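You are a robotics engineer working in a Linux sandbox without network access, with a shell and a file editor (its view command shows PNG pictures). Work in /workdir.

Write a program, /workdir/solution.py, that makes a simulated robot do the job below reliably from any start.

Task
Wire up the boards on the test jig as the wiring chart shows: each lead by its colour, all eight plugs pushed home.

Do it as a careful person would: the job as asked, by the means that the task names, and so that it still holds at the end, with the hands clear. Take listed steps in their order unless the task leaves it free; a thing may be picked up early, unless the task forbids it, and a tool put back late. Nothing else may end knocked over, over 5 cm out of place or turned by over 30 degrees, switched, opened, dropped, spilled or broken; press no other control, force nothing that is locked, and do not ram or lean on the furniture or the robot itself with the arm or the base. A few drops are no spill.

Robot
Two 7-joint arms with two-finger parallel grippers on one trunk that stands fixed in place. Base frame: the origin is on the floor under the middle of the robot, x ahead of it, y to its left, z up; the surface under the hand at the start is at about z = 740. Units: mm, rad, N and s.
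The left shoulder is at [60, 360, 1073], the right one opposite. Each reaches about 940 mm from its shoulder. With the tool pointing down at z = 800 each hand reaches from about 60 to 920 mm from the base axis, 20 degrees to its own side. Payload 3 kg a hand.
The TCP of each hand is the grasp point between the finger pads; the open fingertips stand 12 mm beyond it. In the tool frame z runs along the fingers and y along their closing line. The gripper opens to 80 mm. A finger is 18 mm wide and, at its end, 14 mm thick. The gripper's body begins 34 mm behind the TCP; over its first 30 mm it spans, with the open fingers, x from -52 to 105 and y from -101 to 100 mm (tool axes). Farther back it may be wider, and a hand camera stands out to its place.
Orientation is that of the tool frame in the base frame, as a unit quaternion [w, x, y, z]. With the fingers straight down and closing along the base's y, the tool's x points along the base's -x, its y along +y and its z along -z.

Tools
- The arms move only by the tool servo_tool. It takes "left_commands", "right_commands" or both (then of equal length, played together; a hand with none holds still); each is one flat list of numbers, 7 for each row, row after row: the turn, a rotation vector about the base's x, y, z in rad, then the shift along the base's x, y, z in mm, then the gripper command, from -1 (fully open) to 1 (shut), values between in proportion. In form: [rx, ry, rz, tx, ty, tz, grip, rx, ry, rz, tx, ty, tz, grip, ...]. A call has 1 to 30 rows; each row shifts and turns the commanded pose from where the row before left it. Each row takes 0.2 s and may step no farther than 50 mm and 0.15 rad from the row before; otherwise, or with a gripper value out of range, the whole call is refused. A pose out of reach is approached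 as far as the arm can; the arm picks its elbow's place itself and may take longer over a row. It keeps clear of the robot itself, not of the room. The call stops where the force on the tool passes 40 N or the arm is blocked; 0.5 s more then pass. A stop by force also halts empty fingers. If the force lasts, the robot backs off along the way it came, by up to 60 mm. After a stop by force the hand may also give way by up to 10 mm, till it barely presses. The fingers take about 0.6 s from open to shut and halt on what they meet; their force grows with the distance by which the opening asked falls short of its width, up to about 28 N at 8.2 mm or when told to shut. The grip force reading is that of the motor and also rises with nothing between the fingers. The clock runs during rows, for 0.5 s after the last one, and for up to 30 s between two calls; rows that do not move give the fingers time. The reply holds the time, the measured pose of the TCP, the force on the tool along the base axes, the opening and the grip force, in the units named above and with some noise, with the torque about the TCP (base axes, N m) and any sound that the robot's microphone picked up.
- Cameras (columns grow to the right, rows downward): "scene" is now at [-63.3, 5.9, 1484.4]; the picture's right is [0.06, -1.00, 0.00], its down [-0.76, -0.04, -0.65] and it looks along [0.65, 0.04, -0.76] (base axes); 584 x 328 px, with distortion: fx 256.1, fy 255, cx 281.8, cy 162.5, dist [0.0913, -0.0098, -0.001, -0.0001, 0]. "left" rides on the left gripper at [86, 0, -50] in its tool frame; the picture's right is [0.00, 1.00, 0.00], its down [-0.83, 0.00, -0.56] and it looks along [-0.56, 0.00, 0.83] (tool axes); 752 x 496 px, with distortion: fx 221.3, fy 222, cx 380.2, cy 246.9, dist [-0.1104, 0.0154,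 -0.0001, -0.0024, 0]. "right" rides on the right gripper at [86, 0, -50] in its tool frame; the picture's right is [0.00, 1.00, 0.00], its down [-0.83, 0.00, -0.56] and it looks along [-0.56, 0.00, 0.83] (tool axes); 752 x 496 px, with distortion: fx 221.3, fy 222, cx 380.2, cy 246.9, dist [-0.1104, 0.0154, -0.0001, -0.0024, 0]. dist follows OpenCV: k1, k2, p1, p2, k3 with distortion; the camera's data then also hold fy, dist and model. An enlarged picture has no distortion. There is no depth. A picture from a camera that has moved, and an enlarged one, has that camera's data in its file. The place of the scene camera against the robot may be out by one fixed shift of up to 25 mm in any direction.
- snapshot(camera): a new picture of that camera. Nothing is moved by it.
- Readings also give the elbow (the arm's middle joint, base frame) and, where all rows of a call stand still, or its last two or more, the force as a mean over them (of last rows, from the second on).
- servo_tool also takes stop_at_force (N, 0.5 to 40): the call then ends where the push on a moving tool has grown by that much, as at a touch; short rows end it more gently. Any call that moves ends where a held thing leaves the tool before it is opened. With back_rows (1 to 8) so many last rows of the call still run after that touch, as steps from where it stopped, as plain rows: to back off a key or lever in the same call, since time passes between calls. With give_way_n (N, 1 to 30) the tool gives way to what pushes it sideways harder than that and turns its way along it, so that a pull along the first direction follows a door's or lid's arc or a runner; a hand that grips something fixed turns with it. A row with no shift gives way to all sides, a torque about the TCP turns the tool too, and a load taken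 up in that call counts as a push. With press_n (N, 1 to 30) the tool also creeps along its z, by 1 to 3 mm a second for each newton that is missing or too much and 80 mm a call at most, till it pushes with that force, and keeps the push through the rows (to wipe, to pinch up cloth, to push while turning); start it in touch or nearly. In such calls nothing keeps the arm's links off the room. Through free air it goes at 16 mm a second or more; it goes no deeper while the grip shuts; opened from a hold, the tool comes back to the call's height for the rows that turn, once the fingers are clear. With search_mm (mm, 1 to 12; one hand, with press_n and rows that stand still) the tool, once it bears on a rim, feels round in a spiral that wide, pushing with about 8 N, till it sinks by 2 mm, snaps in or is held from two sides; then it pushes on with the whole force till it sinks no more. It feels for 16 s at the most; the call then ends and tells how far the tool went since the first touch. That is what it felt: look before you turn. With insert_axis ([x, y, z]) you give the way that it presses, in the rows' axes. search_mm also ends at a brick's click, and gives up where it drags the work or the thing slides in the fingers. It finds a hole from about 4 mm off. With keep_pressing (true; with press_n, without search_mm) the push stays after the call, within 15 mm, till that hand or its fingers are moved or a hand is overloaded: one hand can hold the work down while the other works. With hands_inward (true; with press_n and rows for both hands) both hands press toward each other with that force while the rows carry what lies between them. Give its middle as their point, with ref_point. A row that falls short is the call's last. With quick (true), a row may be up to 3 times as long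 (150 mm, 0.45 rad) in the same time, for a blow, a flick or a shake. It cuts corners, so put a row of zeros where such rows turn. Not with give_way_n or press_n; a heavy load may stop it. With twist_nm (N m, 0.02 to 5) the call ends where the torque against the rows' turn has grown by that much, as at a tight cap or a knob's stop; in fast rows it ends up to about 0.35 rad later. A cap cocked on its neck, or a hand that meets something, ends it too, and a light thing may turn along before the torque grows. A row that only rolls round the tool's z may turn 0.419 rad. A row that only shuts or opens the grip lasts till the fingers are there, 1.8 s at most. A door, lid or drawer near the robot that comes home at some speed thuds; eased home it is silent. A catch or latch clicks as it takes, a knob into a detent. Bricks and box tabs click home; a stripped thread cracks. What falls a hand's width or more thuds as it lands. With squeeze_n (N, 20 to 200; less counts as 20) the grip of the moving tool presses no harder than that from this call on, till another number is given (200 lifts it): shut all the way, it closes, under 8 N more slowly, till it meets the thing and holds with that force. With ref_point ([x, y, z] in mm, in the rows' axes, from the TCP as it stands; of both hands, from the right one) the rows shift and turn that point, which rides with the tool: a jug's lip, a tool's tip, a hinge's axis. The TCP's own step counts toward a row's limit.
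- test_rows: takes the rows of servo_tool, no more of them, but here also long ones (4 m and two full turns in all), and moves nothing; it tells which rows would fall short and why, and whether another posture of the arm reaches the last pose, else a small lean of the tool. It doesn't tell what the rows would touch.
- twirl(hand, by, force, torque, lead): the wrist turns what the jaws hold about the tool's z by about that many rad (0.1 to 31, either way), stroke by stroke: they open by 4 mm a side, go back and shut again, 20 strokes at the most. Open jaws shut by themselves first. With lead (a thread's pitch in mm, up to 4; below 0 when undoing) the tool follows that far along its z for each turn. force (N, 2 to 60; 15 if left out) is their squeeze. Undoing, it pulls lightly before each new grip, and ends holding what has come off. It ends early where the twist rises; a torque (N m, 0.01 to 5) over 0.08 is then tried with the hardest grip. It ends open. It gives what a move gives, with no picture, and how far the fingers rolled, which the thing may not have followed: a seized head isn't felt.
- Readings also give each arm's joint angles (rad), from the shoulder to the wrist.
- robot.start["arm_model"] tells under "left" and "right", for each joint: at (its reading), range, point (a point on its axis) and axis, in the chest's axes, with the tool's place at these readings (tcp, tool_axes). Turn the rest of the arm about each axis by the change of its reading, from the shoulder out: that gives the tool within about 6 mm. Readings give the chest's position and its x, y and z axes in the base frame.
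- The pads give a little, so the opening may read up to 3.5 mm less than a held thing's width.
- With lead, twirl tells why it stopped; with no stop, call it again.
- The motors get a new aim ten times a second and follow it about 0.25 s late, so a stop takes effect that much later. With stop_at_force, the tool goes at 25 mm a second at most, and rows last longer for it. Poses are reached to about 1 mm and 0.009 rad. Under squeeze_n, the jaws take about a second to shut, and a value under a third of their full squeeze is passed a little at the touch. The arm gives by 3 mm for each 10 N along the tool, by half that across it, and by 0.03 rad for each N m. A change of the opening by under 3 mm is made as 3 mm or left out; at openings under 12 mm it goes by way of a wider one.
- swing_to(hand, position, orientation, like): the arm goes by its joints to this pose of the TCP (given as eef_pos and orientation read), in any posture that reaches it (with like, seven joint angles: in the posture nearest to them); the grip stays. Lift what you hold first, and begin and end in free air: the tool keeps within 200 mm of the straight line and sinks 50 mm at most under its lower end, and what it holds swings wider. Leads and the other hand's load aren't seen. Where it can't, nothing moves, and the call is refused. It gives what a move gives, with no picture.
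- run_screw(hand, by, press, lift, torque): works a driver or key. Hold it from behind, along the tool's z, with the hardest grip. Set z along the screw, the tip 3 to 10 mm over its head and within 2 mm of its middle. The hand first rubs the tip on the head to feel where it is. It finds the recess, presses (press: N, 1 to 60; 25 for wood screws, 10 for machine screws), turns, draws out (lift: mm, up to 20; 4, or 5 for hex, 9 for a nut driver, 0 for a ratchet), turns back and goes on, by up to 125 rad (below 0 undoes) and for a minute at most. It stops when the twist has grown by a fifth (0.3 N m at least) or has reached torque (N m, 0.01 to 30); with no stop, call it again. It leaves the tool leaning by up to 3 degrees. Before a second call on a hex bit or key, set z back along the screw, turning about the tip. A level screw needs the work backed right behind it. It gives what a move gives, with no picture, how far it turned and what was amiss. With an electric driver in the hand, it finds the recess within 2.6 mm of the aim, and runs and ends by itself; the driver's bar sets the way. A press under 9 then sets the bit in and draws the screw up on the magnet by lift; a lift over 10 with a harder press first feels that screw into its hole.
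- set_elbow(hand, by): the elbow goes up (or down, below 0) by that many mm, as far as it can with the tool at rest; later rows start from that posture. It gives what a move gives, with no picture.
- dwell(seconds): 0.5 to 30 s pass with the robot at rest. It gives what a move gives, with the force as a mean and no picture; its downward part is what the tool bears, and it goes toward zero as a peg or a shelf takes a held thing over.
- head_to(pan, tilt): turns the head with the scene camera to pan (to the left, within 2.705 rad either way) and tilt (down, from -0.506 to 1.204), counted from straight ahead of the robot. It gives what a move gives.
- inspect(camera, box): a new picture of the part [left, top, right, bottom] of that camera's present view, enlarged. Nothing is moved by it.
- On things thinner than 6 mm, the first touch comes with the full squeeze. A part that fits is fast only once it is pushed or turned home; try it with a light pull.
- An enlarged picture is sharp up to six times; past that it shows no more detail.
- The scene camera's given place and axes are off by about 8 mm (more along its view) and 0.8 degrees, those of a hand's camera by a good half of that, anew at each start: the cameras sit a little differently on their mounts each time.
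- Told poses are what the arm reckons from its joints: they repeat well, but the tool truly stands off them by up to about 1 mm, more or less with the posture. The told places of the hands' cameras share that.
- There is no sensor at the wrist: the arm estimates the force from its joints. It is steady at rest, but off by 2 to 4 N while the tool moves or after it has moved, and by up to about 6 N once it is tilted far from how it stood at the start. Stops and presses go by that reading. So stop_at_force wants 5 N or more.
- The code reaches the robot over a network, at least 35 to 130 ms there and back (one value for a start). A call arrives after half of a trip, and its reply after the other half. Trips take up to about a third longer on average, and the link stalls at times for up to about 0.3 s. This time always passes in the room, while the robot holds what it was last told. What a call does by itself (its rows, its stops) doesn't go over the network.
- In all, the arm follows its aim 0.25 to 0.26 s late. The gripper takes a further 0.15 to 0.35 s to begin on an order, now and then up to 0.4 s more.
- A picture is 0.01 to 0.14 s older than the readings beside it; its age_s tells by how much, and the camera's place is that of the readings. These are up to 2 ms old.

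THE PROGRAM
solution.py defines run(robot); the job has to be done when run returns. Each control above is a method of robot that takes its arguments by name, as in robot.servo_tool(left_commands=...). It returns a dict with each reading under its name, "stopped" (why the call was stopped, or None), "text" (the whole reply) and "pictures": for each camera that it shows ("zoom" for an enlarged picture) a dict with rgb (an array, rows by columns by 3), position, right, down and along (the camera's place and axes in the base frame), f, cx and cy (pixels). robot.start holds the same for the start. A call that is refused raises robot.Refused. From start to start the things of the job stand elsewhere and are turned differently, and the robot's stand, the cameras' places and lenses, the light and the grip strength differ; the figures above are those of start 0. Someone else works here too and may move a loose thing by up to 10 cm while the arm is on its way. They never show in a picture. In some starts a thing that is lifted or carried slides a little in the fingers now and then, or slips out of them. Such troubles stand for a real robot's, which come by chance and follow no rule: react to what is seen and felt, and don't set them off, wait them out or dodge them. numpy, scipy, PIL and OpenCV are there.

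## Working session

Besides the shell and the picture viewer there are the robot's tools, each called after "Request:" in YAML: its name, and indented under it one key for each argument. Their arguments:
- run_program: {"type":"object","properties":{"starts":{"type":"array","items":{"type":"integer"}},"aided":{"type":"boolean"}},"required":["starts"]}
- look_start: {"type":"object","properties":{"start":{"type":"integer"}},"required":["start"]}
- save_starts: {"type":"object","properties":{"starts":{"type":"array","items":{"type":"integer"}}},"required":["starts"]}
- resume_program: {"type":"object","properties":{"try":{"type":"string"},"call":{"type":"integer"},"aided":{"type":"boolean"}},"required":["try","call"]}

Start 0 reads:
clock: 0.0
left_eef_pos: [600.3, 268.7, 1099.2]
left_orientation: [0.001, -0.001, 1.0, 0.001]
left_force: [0.0, 0.0, 0.0]
left_moment: [0.0, 0.0, 0.0]
left_opening: 79.9
left_grasp_force: 0.1
left_joint angles: [0.124, -0.019, 0.044, 2.019, 0.0, 1.141, 0.171]
left_elbow: [135.0, 346.9, 1390.9]
right_eef_pos: [613.0, -294.0, 1023.1]
right_orientation: [0.0, 0.0, 1.0, 0.0]
right_force: [0.0, 0.0, 0.0]
right_moment: [0.0, 0.0, 0.0]
right_opening: 79.9
right_grasp_force: 0.0
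right_joint angles: [0.084, 0.077, 0.035, 2.101, -0.003, 0.963, 0.12]
right_elbow: [166.1, -347.9, 1382.1]
chest position: [0.0, 0.1, 1072.9]
chest axes: [[1.0, 0.0004, 0.0], [-0.0004, 1.0, 0.0], [0.0, 0.0, 1.0]]
head pan, tilt: [0.059, 0.859]
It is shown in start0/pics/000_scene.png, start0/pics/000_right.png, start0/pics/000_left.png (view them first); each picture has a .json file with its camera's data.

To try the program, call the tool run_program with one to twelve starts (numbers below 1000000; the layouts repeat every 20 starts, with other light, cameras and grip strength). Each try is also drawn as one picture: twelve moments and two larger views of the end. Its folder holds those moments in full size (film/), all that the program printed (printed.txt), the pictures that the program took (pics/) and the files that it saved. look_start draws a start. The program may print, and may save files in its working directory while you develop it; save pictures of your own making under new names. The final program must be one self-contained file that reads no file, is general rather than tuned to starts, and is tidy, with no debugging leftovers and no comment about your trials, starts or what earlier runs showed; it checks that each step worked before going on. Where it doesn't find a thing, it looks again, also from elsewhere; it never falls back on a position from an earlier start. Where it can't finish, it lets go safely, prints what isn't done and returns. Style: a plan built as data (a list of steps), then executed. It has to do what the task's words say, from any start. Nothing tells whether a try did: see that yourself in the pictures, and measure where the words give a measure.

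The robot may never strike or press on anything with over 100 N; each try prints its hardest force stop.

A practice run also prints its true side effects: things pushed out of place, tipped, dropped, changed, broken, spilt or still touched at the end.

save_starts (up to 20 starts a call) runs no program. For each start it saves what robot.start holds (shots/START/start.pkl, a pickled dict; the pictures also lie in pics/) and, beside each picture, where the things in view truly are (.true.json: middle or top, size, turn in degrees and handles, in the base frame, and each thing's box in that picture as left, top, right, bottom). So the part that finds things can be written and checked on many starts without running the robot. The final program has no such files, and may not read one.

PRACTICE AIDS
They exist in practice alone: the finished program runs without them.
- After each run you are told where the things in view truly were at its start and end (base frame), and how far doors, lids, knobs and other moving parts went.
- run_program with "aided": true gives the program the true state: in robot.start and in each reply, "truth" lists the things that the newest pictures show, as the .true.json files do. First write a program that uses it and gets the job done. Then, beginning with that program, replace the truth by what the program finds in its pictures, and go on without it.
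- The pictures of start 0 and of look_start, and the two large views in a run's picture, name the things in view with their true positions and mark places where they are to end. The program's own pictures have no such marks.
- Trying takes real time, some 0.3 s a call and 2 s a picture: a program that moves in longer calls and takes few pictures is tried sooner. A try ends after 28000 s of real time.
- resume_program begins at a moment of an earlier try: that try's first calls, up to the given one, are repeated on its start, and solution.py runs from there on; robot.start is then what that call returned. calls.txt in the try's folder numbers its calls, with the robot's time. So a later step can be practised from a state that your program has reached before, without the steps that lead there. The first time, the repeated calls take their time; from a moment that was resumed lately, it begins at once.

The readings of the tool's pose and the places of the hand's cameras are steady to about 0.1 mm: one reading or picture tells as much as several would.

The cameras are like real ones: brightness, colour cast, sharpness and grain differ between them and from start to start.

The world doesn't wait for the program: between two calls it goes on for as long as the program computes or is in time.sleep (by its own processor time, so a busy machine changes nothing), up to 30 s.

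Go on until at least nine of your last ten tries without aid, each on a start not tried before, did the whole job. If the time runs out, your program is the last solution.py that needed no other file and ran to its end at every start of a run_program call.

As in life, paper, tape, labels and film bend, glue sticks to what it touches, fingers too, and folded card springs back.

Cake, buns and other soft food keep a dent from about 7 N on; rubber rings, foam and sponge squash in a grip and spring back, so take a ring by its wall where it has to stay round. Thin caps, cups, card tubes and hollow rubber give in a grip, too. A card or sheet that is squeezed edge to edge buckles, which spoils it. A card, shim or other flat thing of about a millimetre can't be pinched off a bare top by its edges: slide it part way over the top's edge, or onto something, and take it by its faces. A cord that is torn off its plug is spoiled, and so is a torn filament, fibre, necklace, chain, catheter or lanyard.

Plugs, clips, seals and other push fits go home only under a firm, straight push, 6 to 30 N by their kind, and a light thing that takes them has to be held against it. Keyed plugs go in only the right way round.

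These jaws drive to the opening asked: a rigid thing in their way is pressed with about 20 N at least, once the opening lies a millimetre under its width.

```bash
cd /workdir; ls -laR . | head -50; cat start0/pics/*.json; nproc; free -g; python3 -c "import cv2, scipy, numpy; print(cv2.__version__, scipy.__version__, numpy.__version__)"
```

```text
.:
total 16
drwxr-xr-x  4 agent agent 4096 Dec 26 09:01 .
drwxr-xr-x 22 root  root  4096 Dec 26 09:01 ..
drwxr-xr-x  2 agent agent 4096 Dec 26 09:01 pics
drwxr-xr-x  3 agent agent 4096 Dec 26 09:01 start0

./pics:
total 8
drwxr-xr-x 2 agent agent 4096 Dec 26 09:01 .
drwxr-xr-x 4 agent agent 4096 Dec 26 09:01 ..

./start0:
total 12
drwxr-xr-x 3 agent agent 4096 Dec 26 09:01 .
drwxr-xr-x 4 agent agent 4096 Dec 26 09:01 ..
drwxr-xr-x 2 agent agent 4096 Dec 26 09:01 pics

./start0/pics:
total 1252
drwxr-xr-x 2 agent agent   4096 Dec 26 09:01 .
drwxr-xr-x 3 agent agent   4096 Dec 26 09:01 ..
-rw-r--r-- 1 agent agent    271 Jan  1  1970 000_left.json
-rw-r--r-- 1 agent agent 469812 Jan  1  1970 000_left.png
-rw-r--r-- 1 agent agent    275 Jan  1  1970 000_right.json
-rw-r--r-- 1 agent agent 507535 Jan  1  1970 000_right.png
-rw-r--r-- 1 agent agent    272 Jan  1  1970 000_scene.json
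-rw-r--r-- 1 agent agent 282243 Jan  1  1970 000_scene.png
{"position": [513.9, 269.1, 1149.2], "right": [-0.0029, 1.0, 0.0004], "down": [0.8264, 0.0022, 0.563], "along": [0.563, 0.0021, -0.8264], "f": 221.3, "cx": 380.2, "cy": 246.9, "fy": 222.0, "dist": [-0.1104, 0.0154, -0.0001, -0.0024, 0], "model": "radial", "age_s": 0.051}{"position": [526.5, -294.5, 1073.7], "right": [-0.0011, 1.0, -0.0003], "down": [0.8274, 0.0011, 0.5617], "along": [0.5617, 0.0004, -0.8274], "f": 221.3, "cx": 380.2, "cy": 246.9, "fy": 222.0, "dist": [-0.1104, 0.0154, -0.0001, -0.0024, 0], "model": "radial", "age_s": 0.037}{"position": [-63.3, 5.9, 1484.4], "right": [0.0592, -0.9982, 0.0], "down": [-0.7556, -0.0448, -0.6536], "along": [0.6524, 0.0387, -0.7569], "f": 256.1, "cx": 281.8, "cy": 162.5, "fy": 255.0, "dist": [0.0913, -0.0098, -0.001, -0.0001, 0], "model": "radial", "age_s": 0.05}2
               total        used        free      shared  buff/cache   available
Mem:               3           0           3           0           0           3
Swap:              0           0           0
4.12.0 1.16.1 2.3.5
```

View /workdir/start0/pics/000_scene.png

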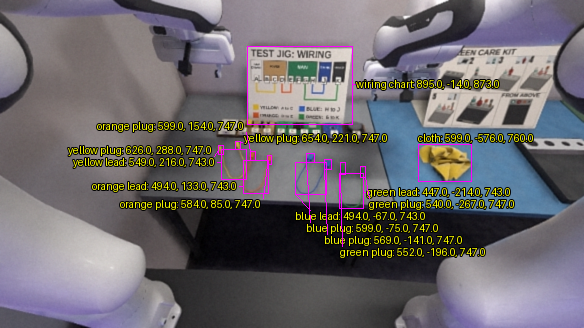

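View /workdir/start0/pics/000_right.png

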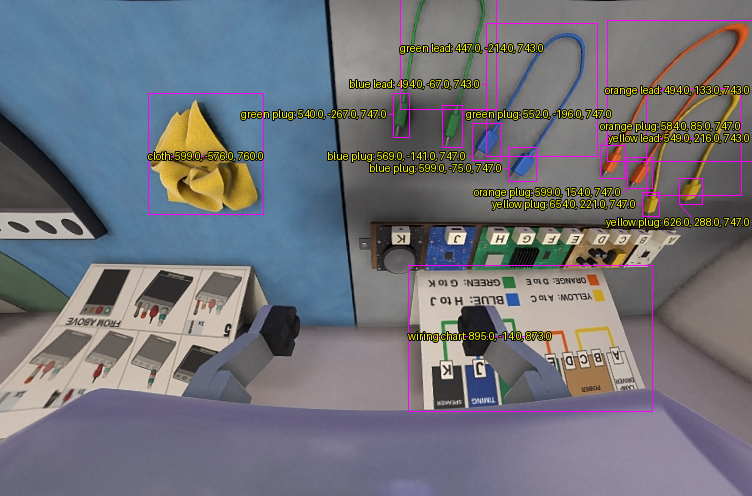

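View /workdir/start0/pics/000_left.png

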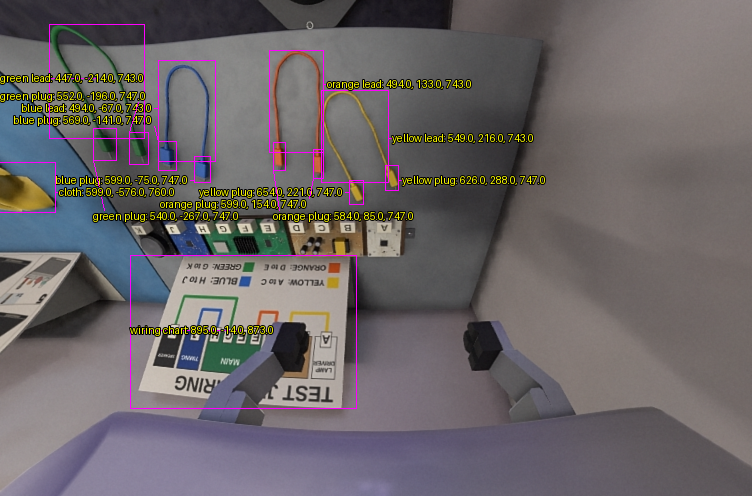

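Request:
save_starts:
  starts: [0,1,2,3,4,5,6,7,8,9,10,11,12,13,14,15,16,17,18,19]

```text
shots/0: start.pkl, pics/000_scene.true.json, pics/000_right.true.json, pics/000_left.true.json
shots/1: start.pkl, pics/000_scene.true.json, pics/000_right.true.json, pics/000_left.true.json
shots/2: start.pkl, pics/000_scene.true.json, pics/000_right.true.json, pics/000_left.true.json
shots/3: start.pkl, pics/000_scene.true.json, pics/000_right.true.json, pics/000_left.true.json
shots/4: start.pkl, pics/000_scene.true.json, pics/000_right.true.json, pics/000_left.true.json
shots/5: start.pkl, pics/000_scene.true.json, pics/000_right.true.json, pics/000_left.true.json
shots/6: start.pkl, pics/000_scene.true.json, pics/000_right.true.json, pics/000_left.true.json
shots/7: start.pkl, pics/000_scene.true.json, pics/000_right.true.json, pics/000_left.true.json
shots/8: start.pkl, pics/000_scene.true.json, pics/000_right.true.json, pics/000_left.true.json
shots/9: start.pkl, pics/000_scene.true.json, pics/000_right.true.json, pics/000_left.true.json
shots/10: start.pkl, pics/000_scene.true.json, pics/000_right.true.json, pics/000_left.true.json
shots/11: start.pkl, pics/000_scene.true.json, pics/000_right.true.json, pics/000_left.true.json
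shots/12: start.pkl, pics/000_scene.true.json, pics/000_right.true.json, pics/000_left.true.json
shots/13: start.pkl, pics/000_scene.true.json, pics/000_right.true.json, pics/000_left.true.json
shots/14: start.pkl, pics/000_scene.true.json, pics/000_right.true.json, pics/000_left.true.json
shots/15: start.pkl, pics/000_scene.true.json, pics/000_right.true.json, pics/000_left.true.json
shots/16: start.pkl, pics/000_scene.true.json, pics/000_right.true.json, pics/000_left.true.json
shots/17: start.pkl, pics/000_scene.true.json, pics/000_right.true.json, pics/000_left.true.json
shots/18: start.pkl, pics/000_scene.true.json, pics/000_right.true.json, pics/000_left.true.json
shots/19: start.pkl, pics/000_scene.true.json, pics/000_right.true.json, pics/000_left.true.json
```

Request:
look_start:
  start: 1

```text
clock: 0.0
left_eef_pos: [486.1, 266.6, 997.8]
left_orientation: [0.001, 0.0, 1.0, 0.0]
left_force: [0.0, 0.0, 0.0]
left_moment: [0.0, 0.0, 0.0]
left_opening: 80.1
left_grasp_force: 0.0
left_joint angles: [0.112, -0.236, 0.105, 2.536, 0.033, 0.838, 0.192]
left_elbow: [64.9, 350.9, 1398.8]
right_eef_pos: [503.6, -213.4, 1075.3]
right_orientation: [0.0, 0.0, 1.0, 0.0]
right_force: [0.0, 0.0, 0.0]
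right_moment: [0.0, 0.0, 0.0]
right_opening: 80.1
right_grasp_force: 0.0
right_joint angles: [0.185, -0.244, 0.127, 2.328, 0.035, 1.056, 0.291]
right_elbow: [61.0, -349.1, 1398.9]
chest position: [-0.1, 0.1, 1073.0]
chest axes: [[1.0, 0.0004, 0.0], [-0.0004, 1.0, 0.0], [0.0, 0.0, 1.0]]
head pan, tilt: [0.188, 0.895]
pictures: runs/002_start1/pics/000_scene.png, runs/002_start1/pics/000_right.png, runs/002_start1/pics/000_left.png
```

```bash
cd /workdir; ls shots/0 shots/0/pics; python3 -c "
import json
for c in ['scene','left','right']:
    print(c); d=json.load(open(f'shots/0/pics/000_{c}.true.json'))
    print(json.dumps(d)[:6000])
"; python3 -c "
import pickle
d=pickle.load(open('shots/0/start.pkl','rb'))
for k,v in d.items():
    if k=='pictures':
        for c,p in v.items(): print(c,{a:(b if a!='rgb' else b.shape) for a,b in p.items()})
    else: print(k,repr(v))
"
```

```text
shots/0:
pics
start.pkl

shots/0/pics:
000_left.json
000_left.png
000_left.true.json
000_right.json
000_right.png
000_right.true.json
000_scene.json
000_scene.png
000_scene.true.json
scene
{"time_s": 0.0, "things": [{"name": "yellow lead", "centre": [549.0, 216.0, 743.0], "corners": [[488.0, 216.0, 742.0], [505.0, 177.0, 742.0], [633.0, 213.0, 747.0], [605.0, 279.0, 747.0]], "top_z": 747.0, "box": [221, 149, 246, 179]}, {"name": "yellow plug", "centre": [626.0, 288.0, 747.0], "size": [14.0, 14.0, 50.0], "yaw": -67.0, "tilt": 90, "foot_top_z": [740.0, 754.0], "box": [218, 145, 223, 154]}, {"name": "yellow plug", "centre": [654.0, 221.0, 747.0], "size": [14.0, 14.0, 50.0], "yaw": -67.0, "tilt": 90, "foot_top_z": [740.0, 754.0], "box": [235, 141, 240, 149]}, {"name": "orange lead", "centre": [494.0, 133.0, 743.0], "corners": [[440.0, 117.0, 742.0], [562.0, 88.0, 747.0], [577.0, 157.0, 747.0],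 [443.0, 165.0, 742.0]], "top_z": 747.0, "box": [243, 160, 268, 193]}, {"name": "orange plug", "centre": [599.0, 154.0, 747.0], "size": [14.0, 14.0, 50.0], "yaw": -95.0, "tilt": 90, "foot_top_z": [740.0, 754.0], "box": [250, 151, 255, 160]}, {"name": "orange plug", "centre": [584.0, 85.0, 747.0], "size": [14.0, 14.0, 50.0], "yaw": -98.0, "tilt": 90, "foot_top_z": [740.0, 754.0], "box": [267, 155, 271, 164]}, {"name": "blue lead", "centre": [494.0, -67.0, 743.0], "corners": [[435.0, -65.0, 742.0], [549.0, -131.0, 747.0], [579.0, -66.0, 747.0], [451.0, -27.0, 742.0]], "top_z": 747.0, "box": [295, 162, 326, 194]}, {"name": "blue plug", "centre": [599.0, -75.0, 747.0], "size": [21.0, 14.0, 49.0], "yaw": -115.0, "tilt": 90, "foot_top_z": [740.0, 754.0], "box": [306, 153, 314, 162]}, {"name": "blue plug", "centre": [569.0, -141.0, 747.0], "size": [21.0, 14.0, 49.0], "yaw": -115.0, "tilt": 90, "foot_top_z": [740.0, 754.0], "box": [324, 159, 331, 169]}, {"name": "green lead", "centre": [447.0, -214.0, 743.0], "corners": [[392.0, -225.0, 742.0], [515.0, -262.0, 747.0], [528.0, -192.0, 747.0], [409.0, -175.0, 742.0]], "top_z": 747.0, "box": [339, 173, 363, 208]}, {"name": "green plug", "centre": [552.0, -196.0, 747.0], "size": [14.0, 14.0, 54.0], "yaw": -100.0, "tilt": 90, "foot_top_z": [740.0, 754.0], "box": [340, 162, 345, 174]}, {"name": "green plug", "centre": [540.0, -267.0, 747.0], "size": [14.0, 14.0, 54.0], "yaw": -100.0, "tilt": 90, "foot_top_z": [740.0, 754.0], "box": [360, 166, 365, 177]}, {"name": "cloth", "centre": [599.0, -576.0, 760.0], "corners": [[507.0, -542.0, 753.0], [573.0, -646.0, 755.0], [655.0, -671.0, 743.0], [655.0, -497.0, 745.0]], "top_z": 805.0, "own_corners": [[507.0, -542.0, 753.0], [544.0, -590.0, 741.0], [655.0, -671.0, 743.0], [600.0, -502.0, 741.0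]], "lies_open": 0.23, "box": [418, 144, 471, 181]}, {"name": "wiring chart", "centre": [895.0, -14.0, 873.0], "size": [420.0, 178.0, 265.0], "yaw": -90.0, "tilt": 0, "foot_top_z": [740.0, 1005.0], "box": [247, 46, 352, 124]}]}
left
{"time_s": 0.0, "things": [{"name": "yellow lead", "centre": [549.0, 216.0, 743.0], "corners": [[488.0, 216.0, 742.0], [505.0, 177.0, 742.0], [633.0, 213.0, 747.0], [605.0, 279.0, 747.0]], "top_z": 747.0, "box": [321, 90, 388, 182]}, {"name": "yellow plug", "centre": [626.0, 288.0, 747.0], "size": [14.0, 14.0, 50.0], "yaw": -67.0, "tilt": 90, "foot_top_z": [740.0, 754.0], "box": [385, 165, 398, 190]}, {"name": "yellow plug", "centre": [654.0, 221.0, 747.0], "size": [14.0, 14.0, 50.0], "yaw": -67.0, "tilt": 90, "foot_top_z": [740.0, 754.0], "box": [349, 180, 363, 204]}, {"name": "orange lead", "centre": [494.0, 133.0, 743.0], "corners": [[440.0, 117.0, 742.0], [562.0, 88.0, 747.0], [577.0, 157.0, 747.0], [443.0, 165.0, 742.0]], "top_z": 747.0, "box": [269, 50, 323, 152]}, {"name": "orange plug", "centre": [599.0, 154.0, 747.0], "size": [14.0, 14.0, 50.0], "yaw": -95.0, "tilt": 90, "foot_top_z": [740.0, 754.0], "box": [313, 149, 323, 178]}, {"name": "orange plug", "centre": [584.0, 85.0, 747.0], "size": [14.0, 14.0, 50.0], "yaw": -98.0, "tilt": 90, "foot_top_z": [740.0, 754.0], "box": [273, 142, 285, 170]}, {"name": "blue lead", "centre": [494.0, -67.0, 743.0], "corners": [[435.0, -65.0, 742.0], [549.0, -131.0, 747.0], [579.0, -66.0, 747.0], [451.0, -27.0, 742.0]], "top_z": 747.0, "box": [158, 60, 215, 161]}, {"name": "blue plug", "centre": [599.0, -75.0, 747.0], "size": [21.0, 14.0, 49.0], "yaw": -115.0, "tilt": 90, "foot_top_z": [740.0, 754.0], "box": [194, 156, 210, 182]}, {"name": "blue plug", "centre": [569.0, -141.0, 747.0], "size": [21.0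, 14.0, 49.0], "yaw": -115.0, "tilt": 90, "foot_top_z": [740.0, 754.0], "box": [158, 141, 176, 170]}, {"name": "green lead", "centre": [447.0, -214.0, 743.0], "corners": [[392.0, -225.0, 742.0], [515.0, -262.0, 747.0], [528.0, -192.0, 747.0], [409.0, -175.0, 742.0]], "top_z": 747.0, "box": [49, 24, 144, 138]}, {"name": "green plug", "centre": [552.0, -196.0, 747.0], "size": [14.0, 14.0, 54.0], "yaw": -100.0, "tilt": 90, "foot_top_z": [740.0, 754.0], "box": [129, 132, 148, 164]}, {"name": "green plug", "centre": [540.0, -267.0, 747.0], "size": [14.0, 14.0, 54.0], "yaw": -100.0, "tilt": 90, "foot_top_z": [740.0, 754.0], "box": [93, 128, 116, 160]}, {"name": "cloth", "centre": [599.0, -576.0, 760.0], "corners": [[507.0, -542.0, 753.0], [573.0, -646.0, 755.0], [655.0, -671.0, 743.0], [655.0, -497.0, 745.0]], "top_z": 805.0, "own_corners": [[507.0, -542.0, 753.0], [544.0, -590.0, 741.0], [655.0, -671.0, 743.0], [600.0, -502.0, 741.0]], "lies_open": 0.23, "box": [-18, 162, 55, 212]}, {"name": "wiring chart", "centre": [895.0, -14.0, 873.0], "size": [420.0, 178.0, 265.0], "yaw": -90.0, "tilt": 0, "foot_top_z": [740.0, 1005.0], "box": [130, 255, 356, 408]}]}
right
{"time_s": 0.0, "things": [{"name": "yellow lead", "centre": [549.0, 216.0, 743.0], "corners": [[488.0, 216.0, 742.0], [505.0, 177.0, 742.0], [633.0, 213.0, 747.0], [605.0, 279.0, 747.0]], "top_z": 747.0, "box": [646, 88, 741, 195]}, {"name": "yellow plug", "centre": [626.0, 288.0, 747.0], "size": [14.0, 14.0, 50.0], "yaw": -67.0, "tilt": 90, "foot_top_z": [740.0, 754.0], "box": [679, 178, 702, 204]}, {"name": "yellow plug", "centre": [654.0, 221.0, 747.0], "size": [14.0, 14.0, 50.0], "yaw": -67.0, "tilt": 90, "foot_top_z": [740.0, 754.0], "box": [642, 192, 659, 216]}, {"name": "orange lead", "centre": [494.0, 133.0, 743.0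], "corners": [[440.0, 117.0, 742.0], [562.0, 88.0, 747.0], [577.0, 157.0, 747.0], [443.0, 165.0, 742.0]], "top_z": 747.0, "box": [607, 20, 752, 161]}, {"name": "orange plug", "centre": [599.0, 154.0, 747.0], "size": [14.0, 14.0, 50.0], "yaw": -95.0, "tilt": 90, "foot_top_z": [740.0, 754.0], "box": [627, 157, 652, 188]}, {"name": "orange plug", "centre": [584.0, 85.0, 747.0], "size": [14.0, 14.0, 50.0], "yaw": -98.0, "tilt": 90, "foot_top_z": [740.0, 754.0], "box": [600, 145, 625, 178]}, {"name": "blue lead", "centre": [494.0, -67.0, 743.0], "corners": [[435.0, -65.0, 742.0], [549.0, -131.0, 747.0], [579.0, -66.0, 747.0], [451.0, -27.0, 742.0]], "top_z": 747.0, "box": [486, 23, 597, 156]}, {"name": "blue plug", "centre": [599.0, -75.0, 747.0], "size": [21.0, 14.0, 49.0], "yaw": -115.0, "tilt": 90, "foot_top_z": [740.0, 754.0], "box": [508, 147, 536, 181]}, {"name": "blue plug", "centre": [569.0, -141.0, 747.0], "size": [21.0, 14.0, 49.0], "yaw": -115.0, "tilt": 90, "foot_top_z": [740.0, 754.0], "box": [472, 123, 501, 160]}, {"name": "green lead", "centre": [447.0, -214.0, 743.0], "corners": [[392.0, -225.0, 742.0], [515.0, -262.0, 747.0], [528.0, -192.0, 747.0], [409.0, -175.0, 742.0]], "top_z": 747.0, "box": [400, -17, 496, 109]}, {"name": "green plug", "centre": [552.0, -196.0, 747.0], "size": [14.0, 14.0, 54.0], "yaw": -100.0, "tilt": 90, "foot_top_z": [740.0, 754.0], "box": [442, 105, 462, 147]}, {"name": "green plug", "centre": [540.0, -267.0, 747.0], "size": [14.0, 14.0, 54.0], "yaw": -100.0, "tilt": 90, "foot_top_z": [740.0, 754.0], "box": [393, 93, 409, 137]}, {"name": "cloth", "centre": [599.0, -576.0, 760.0], "corners": [[507.0, -542.0, 753.0], [573.0, -646.0, 755.0], [655.0, -671.0, 743.0], [655.0, -497.0, 745.0]], "top_z": 805.0, "own_corners": [[507.0, -542.0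, 753.0], [544.0, -590.0, 741.0], [655.0, -671.0, 743.0], [600.0, -502.0, 741.0]], "lies_open": 0.23, "box": [148, 93, 263, 214]}, {"name": "wiring chart", "centre": [895.0, -14.0, 873.0], "size": [420.0, 178.0, 265.0], "yaw": -90.0, "tilt": 0, "foot_top_z": [740.0, 1005.0], "box": [408, 265, 652, 411]}]}
stopped None
text 'clock: 0.0\nleft_eef_pos: [600.3, 268.7, 1099.2]\nleft_orientation: [0.001, -0.001, 1.0, 0.001]\nleft_force: [0.0, 0.0, 0.0]\nleft_moment: [0.0, 0.0, 0.0]\nleft_opening: 79.9\nleft_grasp_force: 0.1\nleft_joint angles: [0.124, -0.019, 0.044, 2.019, 0.0, 1.141, 0.171]\nleft_elbow: [135.0, 346.9, 1390.9]\nright_eef_pos: [613.0, -294.0, 1023.1]\nright_orientation: [0.0, 0.0, 1.0, 0.0]\nright_force: [0.0, 0.0, 0.0]\nright_moment: [0.0, 0.0, 0.0]\nright_opening: 79.9\nright_grasp_force: 0.0\nright_joint angles: [0.084, 0.077, 0.035, 2.101, -0.003, 0.963, 0.12]\nright_elbow: [166.1, -347.9, 1382.1]\nchest position: [0.0, 0.1, 1072.9]\nchest axes: [[1.0, 0.0004, 0.0], [-0.0004, 1.0, 0.0], [0.0, 0.0, 1.0]]\nhead pan, tilt: [0.059, 0.859]'
clock 0.0
left_eef_pos [600.3, 268.7, 1099.2]
left_orientation [0.001, -0.001, 1.0, 0.001]
left_force [0.0, 0.0, 0.0]
left_moment [0.0, 0.0, 0.0]
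left_opening 79.9
left_grasp_force 0.1
left_joint angles [0.124, -0.019, 0.044, 2.019, 0.0, 1.141, 0.171]
left_elbow [135.0, 346.9, 1390.9]
right_eef_pos [613.0, -294.0, 1023.1]
right_orientation [0.0, 0.0, 1.0, 0.0]
right_force [0.0, 0.0, 0.0]
right_moment [0.0, 0.0, 0.0]
right_opening 79.9
right_grasp_force 0.0
right_joint angles [0.084, 0.077, 0.035, 2.101, -0.003, 0.963, 0.12]
right_elbow [166.1, -347.9, 1382.1]
chest position [0.0, 0.1, 1072.9]
chest axes [[1.0, 0.0004, 0.0], [-0.0004, 1.0, 0.0], [0.0, 0.0, 1.0]]
head pan, tilt [0.059, 0.859]
scene {'position': array([ -63.3,    5.9, 1484.4]), 'right': array([ 0.0592, -0.9982,  0.    ]), 'down': array([-0.7556, -0.0448, -0.6536]), 'along': array([ 0.6524,  0.0387, -0.7569]), 'f': 256.1, 'cx': 281.8, 'cy': 162.5, 'fy': 255.0, 'dist': array([ 0.0913, -0.0098, -0.001 , -0.0001,  0.    ]), 'model': 'radial', 'age_s': 0.05, 'rgb': (328, 584, 3)}
right {'position': array([ 526.5, -294.5, 1073.7]), 'right': array([-1.1e-03,  1.0e+00, -3.0e-04]), 'down': array([0.8274, 0.0011, 0.5617]), 'along': array([ 5.617e-01,  4.000e-04, -8.274e-01]), 'f': 221.3, 'cx': 380.2, 'cy': 246.9, 'fy': 222.0, 'dist': array([-1.104e-01,  1.540e-02, -1.000e-04, -2.400e-03,  0.000e+00]), 'model': 'radial', 'age_s': 0.037, 'rgb': (496, 752, 3)}
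left {'position': array([ 513.9,  269.1, 1149.2]), 'right': array([-2.9e-03,  1.0e+00,  4.0e-04]), 'down': array([0.8264, 0.0022, 0.563 ]), 'along': array([ 0.563 ,  0.0021, -0.8264]), 'f': 221.3, 'cx': 380.2, 'cy': 246.9, 'fy': 222.0, 'dist': array([-1.104e-01,  1.540e-02, -1.000e-04, -2.400e-03,  0.000e+00]), 'model': 'radial', 'age_s': 0.051, 'rgb': (496, 752, 3)}
arm_model {'left': {'at': [0.12427, -0.0199, 0.04363, 2.01935, -0.00052, 1.14057, 0.17017], 'range': [[-2.86234, 2.86234], [-1.72788, 1.72788], [-2.86234, 2.86234], [0.10472, 3.03687], [-2.86234, 2.86234], [-0.57596, 3.12414], [-3.64774, 2.07694]], 'point': [[60.0, 360.0, 0.0], [60.0, 360.0, 0.0], [53.8, 360.8, 315.9], [135.1, 347.0, 317.6], [513.3, 283.0, 233.0], [513.3, 283.0, 233.0], [600.2, 268.4, 126.1]], 'axis': [[0.0, 0.0, -1.0], [0.124, 0.9923, 0.0], [0.0197, -0.0025, -0.9998], [0.1671, 0.9859, 0.0009], [-0.8967, 0.1516, 0.4158], [0.1673, 0.9859, 0.0013], [-0.0016, -0.001, 1.0]], 'slides': [False, False, False, False, False, False, False], 'tcp': [600.3, 268.5, 26.1], 'tool_axes': [[-1.0, -0.0021, -0.0016], [-0.0021, 1.0, 0.001], [0.0016, 0.001, -1.0]]}, 'right': {'at': [0.0843, 0.07662, 0.03456, 2.10207, -0.00332, 0.96272, 0.12043], 'range': [[-2.86234, 2.86234], [-1.72788, 1.72788], [-2.86234, 2.86234], [0.10472, 3.03687], [-2.86234, 2.86234], [-0.57596, 3.12414], [-3.64774, 2.07694]], 'point': [[60.0, -360.0, 0.0], [60.0, -360.0, 0.0], [84.1, -358.0, 315.1], [165.8, -348.2, 308.8], [525.5, -304.9, 157.2], [525.5, -304.9, 157.2], [612.9, -294.3, 50.2]], 'axis': [[0.0, 0.0, 1.0], [-0.0842, 0.9965, 0.0], [0.0763, 0.0064, 0.9971], [-0.1185, 0.993, 0.0027], [0.8149, 0.0988, -0.5711], [-0.1204, 0.9927, -0.0001], [0.0003, 0.0, -1.0]], 'slides': [False, False, False, False, False, False, False], 'tcp': [612.9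, -294.3, -49.8], 'tool_axes': [[-1.0, -0.0002, -0.0003], [-0.0002, 1.0, 0.0], [0.0003, 0.0, -1.0]]}}
```

View /workdir/runs/002_start1/pics/000_left.png

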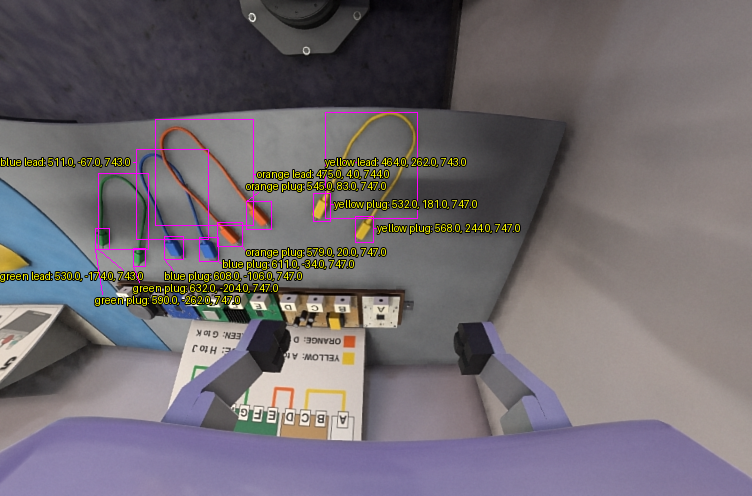

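```bash
cd /workdir; mkdir -p dev; cat > dev/mont.py <<'E'
import pickle, numpy as np, cv2, json
for part in range(2):
    ims=[]
    for s in range(part*10,part*10+10):
        d=pickle.load(open(f'shots/{s}/start.pkl','rb'))
        im=d['pictures']['scene']['rgb'][20:240,150:450]
        im=cv2.resize(im,None,fx=2,fy=2,interpolation=cv2.INTER_CUBIC)
        cv2.putText(im,str(s),(5,25),0,1,(255,255,0),2)
        ims.append(im)
    ims+= [np.zeros_like(ims[0])]*2
    M=np.vstack([np.hstack(ims[i*3:i*3+3]) for i in range(4)])
    cv2.imwrite(f'dev/m{part}.png',M[...,::-1])
for s in range(20):
    T={}
    for c in ['scene','left','right']:
        d=json.load(open(f'shots/{s}/pics/000_{c}.true.json'))
        for t in d['things']:
            T[(t['name'],tuple(t['centre']))]=t
    print(s)
    for k,t in T.items():
        if 'lead' in t['name']: continue
        print('   ',t['name'],t['centre'],t.get('size'),t.get('yaw'),t.get('tilt'))
E
python3 dev/mont.py
```

```text
0
    yellow plug [626.0, 288.0, 747.0] [14.0, 14.0, 50.0] -67.0 90
    yellow plug [654.0, 221.0, 747.0] [14.0, 14.0, 50.0] -67.0 90
    orange plug [599.0, 154.0, 747.0] [14.0, 14.0, 50.0] -95.0 90
    orange plug [584.0, 85.0, 747.0] [14.0, 14.0, 50.0] -98.0 90
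    blue plug [599.0, -75.0, 747.0] [21.0, 14.0, 49.0] -115.0 90
    blue plug [569.0, -141.0, 747.0] [21.0, 14.0, 49.0] -115.0 90
    green plug [552.0, -196.0, 747.0] [14.0, 14.0, 54.0] -100.0 90
    green plug [540.0, -267.0, 747.0] [14.0, 14.0, 54.0] -100.0 90
    cloth [599.0, -576.0, 760.0] None None None
    wiring chart [895.0, -14.0, 873.0] [420.0, 178.0, 265.0] -90.0 0
1
    yellow plug [568.0, 244.0, 747.0] [14.0, 14.0, 50.0] -120.0 90
    yellow plug [532.0, 181.0, 747.0] [14.0, 14.0, 50.0] -120.0 90
    orange plug [545.0, 83.0, 747.0] [14.0, 14.0, 50.0] -61.0 90
    orange plug [579.0, 20.0, 747.0] [14.0, 14.0, 50.0] -61.0 90
    blue plug [611.0, -34.0, 747.0] [21.0, 14.0, 49.0] -89.0 90
    blue plug [608.0, -106.0, 747.0] [21.0, 14.0, 49.0] -91.0 90
    green plug [632.0, -204.0, 747.0] [14.0, 14.0, 54.0] -126.0 90
    green plug [590.0, -262.0, 747.0] [14.0, 14.0, 54.0] -126.0 90
2
    yellow plug [580.0, 286.0, 747.0] [14.0, 14.0, 50.0] -91.0 90
    yellow plug [579.0, 214.0, 747.0] [14.0, 14.0, 50.0] -90.0 90
    orange plug [660.0, 121.0, 747.0] [14.0, 14.0, 50.0] -72.0 90
    orange plug [682.0, 52.0, 747.0] [14.0, 14.0, 50.0] -72.0 90
    blue plug [643.0, -7.0, 747.0] [21.0, 14.0, 49.0] -95.0 90
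    blue plug [636.0, -79.0, 747.0] [21.0, 14.0, 49.0] -95.0 90
    green plug [644.0, -127.0, 747.0] [14.0, 14.0, 54.0] -91.0 90
    green plug [642.0, -199.0, 747.0] [14.0, 14.0, 54.0] -91.0 90
    cloth [649.0, -526.0, 760.0] None None None
3
    yellow plug [635.0, 222.0, 747.0] [14.0, 14.0, 50.0] -75.0 90
    yellow plug [653.0, 152.0, 747.0] [14.0, 14.0, 50.0] -75.0 90
    orange plug [680.0, 106.0, 747.0] [14.0, 14.0, 50.0] -69.0 90
    orange plug [706.0, 39.0, 747.0] [14.0, 14.0, 50.0] -69.0 90
    blue plug [674.0, -36.0, 747.0] [21.0, 14.0, 49.0] -70.0 90
    blue plug [699.0, -103.0, 747.0] [21.0, 14.0, 49.0] -70.0 90
    green plug [634.0, -204.0, 747.0] [14.0, 14.0, 54.0] -95.0 90
    green plug [627.0, -276.0, 747.0] [14.0, 14.0, 54.0] -95.0 90
4
    yellow plug [460.0, 293.0, 747.0] [14.0, 14.0, 50.0] -64.0 90
    yellow plug [492.0, 228.0, 747.0] [14.0, 14.0, 50.0] -64.0 90
    orange plug [532.0, 113.0, 747.0] [14.0, 14.0, 50.0] -83.0 90
    orange plug [541.0, 42.0, 747.0] [14.0, 14.0, 50.0] -83.0 90
    blue plug [537.0, 1.0, 747.0] [21.0, 14.0, 49.0] -82.0 90
    blue plug [546.0, -70.0, 747.0] [21.0, 14.0, 49.0] -82.0 90
    green plug [399.0, -81.0, 747.0] [14.0, 14.0, 54.0] -102.0 90
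    green plug [384.0, -152.0, 747.0] [14.0, 14.0, 54.0] -102.0 90
    cloth [499.0, -526.0, 760.0] None None None
    wiring chart [801.0, 38.0, 873.0] [420.0, 178.0, 265.0] -91.0 0
5
    yellow plug [467.0, 263.0, 747.0] [14.0, 14.0, 50.0] -90.0 90
    yellow plug [465.0, 191.0, 747.0] [14.0, 14.0, 50.0] -91.0 89
    orange plug [553.0, 195.0, 747.0] [14.0, 14.0, 50.0] -113.0 90
    orange plug [525.0, 129.0, 747.0] [14.0, 14.0, 50.0] -113.0 90
    blue plug [528.0, 41.0, 747.0] [21.0, 14.0, 49.0] -111.0 90
    blue plug [503.0, -26.0, 747.0] [21.0, 14.0, 49.0] -111.0 90
    green plug [514.0, -146.0, 747.0] [14.0, 14.0, 54.0] -101.0 90
    green plug [500.0, -217.0, 747.0] [14.0, 14.0, 54.0] -101.0 90
    cloth [549.0, -526.0, 760.0] None None None
    wiring chart [853.0, 65.0, 873.0] [420.0, 178.0, 265.0] -88.0 0
6
    yellow plug [610.0, 281.0, 747.0] [14.0, 14.0, 50.0] -102.0 90
    yellow plug [595.0, 210.0, 747.0] [14.0, 14.0, 50.0] -102.0 90
    orange plug [570.0, 140.0, 747.0] [14.0, 14.0, 50.0] -68.0 90
    orange plug [598.0, 74.0, 747.0] [14.0, 14.0, 50.0] -68.0 90
    blue plug [583.0, -79.0, 747.0] [21.0, 14.0, 49.0] -89.0 90
    blue plug [584.0, -151.0, 747.0] [21.0, 14.0, 49.0] -89.0 90
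    green plug [504.0, -83.0, 747.0] [14.0, 14.0, 54.0] -88.0 89
    green plug [506.0, -155.0, 747.0] [14.0, 14.0, 54.0] -88.0 90
7
    yellow plug [664.0, 276.0, 747.0] [14.0, 14.0, 50.0] -64.0 90
    yellow plug [696.0, 211.0, 747.0] [14.0, 14.0, 50.0] -64.0 90
    orange plug [674.0, 156.0, 747.0] [14.0, 14.0, 50.0] -106.0 89
    orange plug [653.0, 87.0, 747.0] [14.0, 14.0, 50.0] -106.0 90
    blue plug [656.0, -21.0, 747.0] [21.0, 14.0, 49.0] -127.0 90
    blue plug [613.0, -78.0, 747.0] [21.0, 14.0, 49.0] -127.0 90
    green plug [596.0, -180.0, 747.0] [14.0, 14.0, 54.0] -105.0 90
    green plug [577.0, -249.0, 747.0] [14.0, 14.0, 54.0] -105.0 90
    wiring chart [948.0, 4.0, 873.0] [420.0, 178.0, 265.0] -90.0 0
8
    yellow plug [545.0, 263.0, 747.0] [14.0, 14.0, 50.0] -102.0 90
    yellow plug [530.0, 192.0, 747.0] [14.0, 14.0, 50.0] -102.0 90
    orange plug [608.0, 86.0, 747.0] [14.0, 14.0, 50.0] -62.0 90
    orange plug [642.0, 23.0, 747.0] [14.0, 14.0, 50.0] -62.0 90
    blue plug [644.0, -70.0, 747.0] [21.0, 14.0, 49.0] -80.0 90
    blue plug [656.0, -141.0, 747.0] [21.0, 14.0, 49.0] -80.0 90
    green plug [601.0, -206.0, 747.0] [14.0, 14.0, 54.0] -60.0 90
    green plug [636.0, -268.0, 747.0] [14.0, 14.0, 54.0] -60.0 90
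    cloth [599.0, -576.0, 760.0] None None None
9
    yellow plug [581.0, 273.0, 747.0] [14.0, 14.0, 50.0] -129.0 90
    yellow plug [536.0, 217.0, 747.0] [14.0, 14.0, 50.0] -129.0 90
    orange plug [656.0, 173.0, 747.0] [14.0, 14.0, 50.0] -93.0 90
    orange plug [651.0, 101.0, 747.0] [14.0, 14.0, 50.0] -93.0 90
    blue plug [623.0, 30.0, 747.0] [21.0, 14.0, 49.0] -121.0 90
    blue plug [586.0, -32.0, 747.0] [21.0, 14.0, 49.0] -121.0 90
    green plug [553.0, -102.0, 747.0] [14.0, 14.0, 54.0] -83.0 90
    green plug [562.0, -174.0, 747.0] [14.0, 14.0, 54.0] -83.0 90
10
    yellow plug [559.0, 262.0, 747.0] [14.0, 14.0, 50.0] -113.0 90
    yellow plug [531.0, 196.0, 747.0] [14.0, 14.0, 50.0] -113.0 90
    orange plug [634.0, 125.0, 747.0] [14.0, 14.0, 50.0] -87.0 90
    orange plug [638.0, 53.0, 747.0] [14.0, 14.0, 50.0] -87.0 90
    blue plug [589.0, -49.0, 747.0] [21.0, 14.0, 49.0] -54.0 90
    blue plug [631.0, -107.0, 747.0] [21.0, 14.0, 49.0] -54.0 90
    green plug [529.0, -168.0, 747.0] [14.0, 14.0, 54.0] -91.0 90
    green plug [527.0, -240.0, 747.0] [14.0, 14.0, 54.0] -91.0 90
    cloth [599.0, -576.0, 760.0] None None None
    wiring chart [900.0, 81.0, 873.0] [420.0, 178.0, 265.0] -90.0 0
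11
    yellow plug [549.0, 244.0, 747.0] [14.0, 14.0, 50.0] -64.0 90
    yellow plug [579.0, 179.0, 747.0] [14.0, 14.0, 50.0] -65.0 89
    orange plug [651.0, 224.0, 747.0] [14.0, 14.0, 50.0] -84.0 90
    orange plug [659.0, 152.0, 747.0] [14.0, 14.0, 50.0] -84.0 90
    blue plug [642.0, -20.0, 747.0] [21.0, 14.0, 49.0] -115.0 90
    blue plug [611.0, -85.0, 747.0] [21.0, 14.0, 49.0] -115.0 90
    green plug [646.0, -187.0, 747.0] [14.0, 14.0, 54.0] -108.0 90
    green plug [624.0, -255.0, 747.0] [14.0, 14.0, 54.0] -108.0 90
    wiring chart [898.0, 16.0, 873.0] [420.0, 178.0, 265.0] -90.0 0
12
    yellow plug [680.0, 279.0, 747.0] [14.0, 14.0, 50.0] -54.0 90
    yellow plug [722.0, 222.0, 747.0] [14.0, 14.0, 50.0] -54.0 90
    orange plug [700.0, 174.0, 747.0] [14.0, 14.0, 50.0] -101.0 90
    orange plug [683.0, 103.0, 747.0] [14.0, 14.0, 50.0] -97.0 90
    blue plug [724.0, -9.0, 747.0] [21.0, 14.0, 49.0] -74.0 90
    blue plug [744.0, -78.0, 747.0] [21.0, 14.0, 49.0] -74.0 90
    green plug [707.0, -184.0, 747.0] [14.0, 14.0, 54.0] -117.0 90
    green plug [675.0, -249.0, 747.0] [14.0, 14.0, 54.0] -117.0 90
13
    yellow plug [624.0, 220.0, 747.0] [14.0, 14.0, 50.0] -103.0 90
    yellow plug [607.0, 150.0, 747.0] [14.0, 14.0, 50.0] -103.0 90
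    orange plug [691.0, 121.0, 747.0] [14.0, 14.0, 50.0] -68.0 90
    orange plug [719.0, 54.0, 747.0] [14.0, 14.0, 50.0] -68.0 90
    blue plug [674.0, -20.0, 747.0] [21.0, 14.0, 49.0] -132.0 89
    blue plug [629.0, -78.0, 747.0] [21.0, 14.0, 49.0] -129.0 90
    green plug [709.0, -177.0, 747.0] [14.0, 14.0, 54.0] -56.0 90
    green plug [749.0, -237.0, 747.0] [14.0, 14.0, 54.0] -56.0 90
14
    yellow plug [641.0, 290.0, 747.0] [14.0, 14.0, 50.0] -81.0 90
    yellow plug [652.0, 219.0, 747.0] [14.0, 14.0, 50.0] -81.0 90
    orange plug [668.0, 94.0, 747.0] [14.0, 14.0, 50.0] -124.0 90
    orange plug [628.0, 34.0, 747.0] [14.0, 14.0, 50.0] -124.0 90
    blue plug [636.0, -59.0, 747.0] [21.0, 14.0, 49.0] -96.0 90
    blue plug [629.0, -131.0, 747.0] [21.0, 14.0, 49.0] -96.0 90
    green plug [597.0, -195.0, 747.0] [14.0, 14.0, 54.0] -74.0 90
    green plug [616.0, -264.0, 747.0] [14.0, 14.0, 54.0] -74.0 90
15
    yellow plug [636.0, 288.0, 747.0] [14.0, 14.0, 50.0] -97.0 90
    yellow plug [627.0, 217.0, 747.0] [14.0, 14.0, 50.0] -97.0 90
    orange plug [577.0, 96.0, 747.0] [14.0, 14.0, 50.0] -119.0 90
    orange plug [543.0, 33.0, 747.0] [14.0, 14.0, 50.0] -119.0 90
    blue plug [569.0, -23.0, 747.0] [21.0, 14.0, 49.0] -96.0 90
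    blue plug [562.0, -95.0, 747.0] [21.0, 14.0, 49.0] -96.0 90
    green plug [610.0, -143.0, 747.0] [14.0, 14.0, 54.0] -81.0 90
    green plug [621.0, -214.0, 747.0] [14.0, 14.0, 54.0] -81.0 90
16
    yellow plug [575.0, 139.0, 747.0] [14.0, 14.0, 50.0] -101.0 90
    yellow plug [562.0, 73.0, 747.0] [14.0, 14.0, 50.0] -97.0 90
    orange plug [677.0, 190.0, 747.0] [14.0, 14.0, 50.0] -104.0 90
    orange plug [660.0, 120.0, 747.0] [14.0, 14.0, 50.0] -102.0 90
    blue plug [700.0, -9.0, 747.0] [21.0, 14.0, 49.0] -119.0 90
    blue plug [665.0, -72.0, 747.0] [21.0, 14.0, 49.0] -119.0 90
    green plug [654.0, -132.0, 747.0] [14.0, 14.0, 54.0] -110.0 90
    green plug [630.0, -200.0, 747.0] [14.0, 14.0, 54.0] -110.0 90
17
    yellow plug [573.0, 296.0, 747.0] [14.0, 14.0, 50.0] -93.0 90
    yellow plug [569.0, 224.0, 747.0] [14.0, 14.0, 50.0] -93.0 90
    orange plug [538.0, 76.0, 747.0] [14.0, 14.0, 50.0] -73.0 90
    orange plug [560.0, 7.0, 747.0] [14.0, 14.0, 50.0] -72.0 90
    blue plug [647.0, -3.0, 747.0] [21.0, 14.0, 49.0] -121.0 90
    blue plug [611.0, -65.0, 747.0] [21.0, 14.0, 49.0] -121.0 90
    green plug [546.0, -182.0, 747.0] [14.0, 14.0, 54.0] -88.0 90
    green plug [548.0, -254.0, 747.0] [14.0, 14.0, 54.0] -88.0 90
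    wiring chart [893.0, -23.0, 873.0] [420.0, 178.0, 265.0] -90.0 0
18
    yellow plug [641.0, 326.0, 747.0] [14.0, 14.0, 50.0] -84.0 90
    yellow plug [649.0, 255.0, 747.0] [14.0, 14.0, 50.0] -84.0 90
    orange plug [649.0, 101.0, 747.0] [14.0, 14.0, 50.0] -88.0 90
    orange plug [653.0, 29.0, 747.0] [14.0, 14.0, 50.0] -88.0 90
    blue plug [650.0, -17.0, 747.0] [21.0, 14.0, 49.0] -102.0 90
    blue plug [636.0, -87.0, 747.0] [21.0, 14.0, 49.0] -102.0 90
    green plug [605.0, -174.0, 747.0] [14.0, 14.0, 54.0] -99.0 90
    green plug [594.0, -245.0, 747.0] [14.0, 14.0, 54.0] -99.0 90
    cloth [599.0, -576.0, 760.0] None None None
    wiring chart [891.0, 57.0, 873.0] [420.0, 178.0, 265.0] -90.0 0
19
    yellow plug [600.0, 235.0, 747.0] [14.0, 14.0, 50.0] -58.0 90
    yellow plug [638.0, 174.0, 747.0] [14.0, 14.0, 50.0] -58.0 90
    orange plug [560.0, 74.0, 747.0] [14.0, 14.0, 50.0] -86.0 90
    orange plug [565.0, 2.0, 747.0] [14.0, 14.0, 50.0] -86.0 90
    blue plug [650.0, -8.0, 747.0] [21.0, 14.0, 49.0] -97.0 90
    blue plug [642.0, -80.0, 747.0] [21.0, 14.0, 49.0] -97.0 90
    green plug [605.0, -178.0, 747.0] [14.0, 14.0, 54.0] -113.0 90
    green plug [577.0, -245.0, 747.0] [14.0, 14.0, 54.0] -113.0 90
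```

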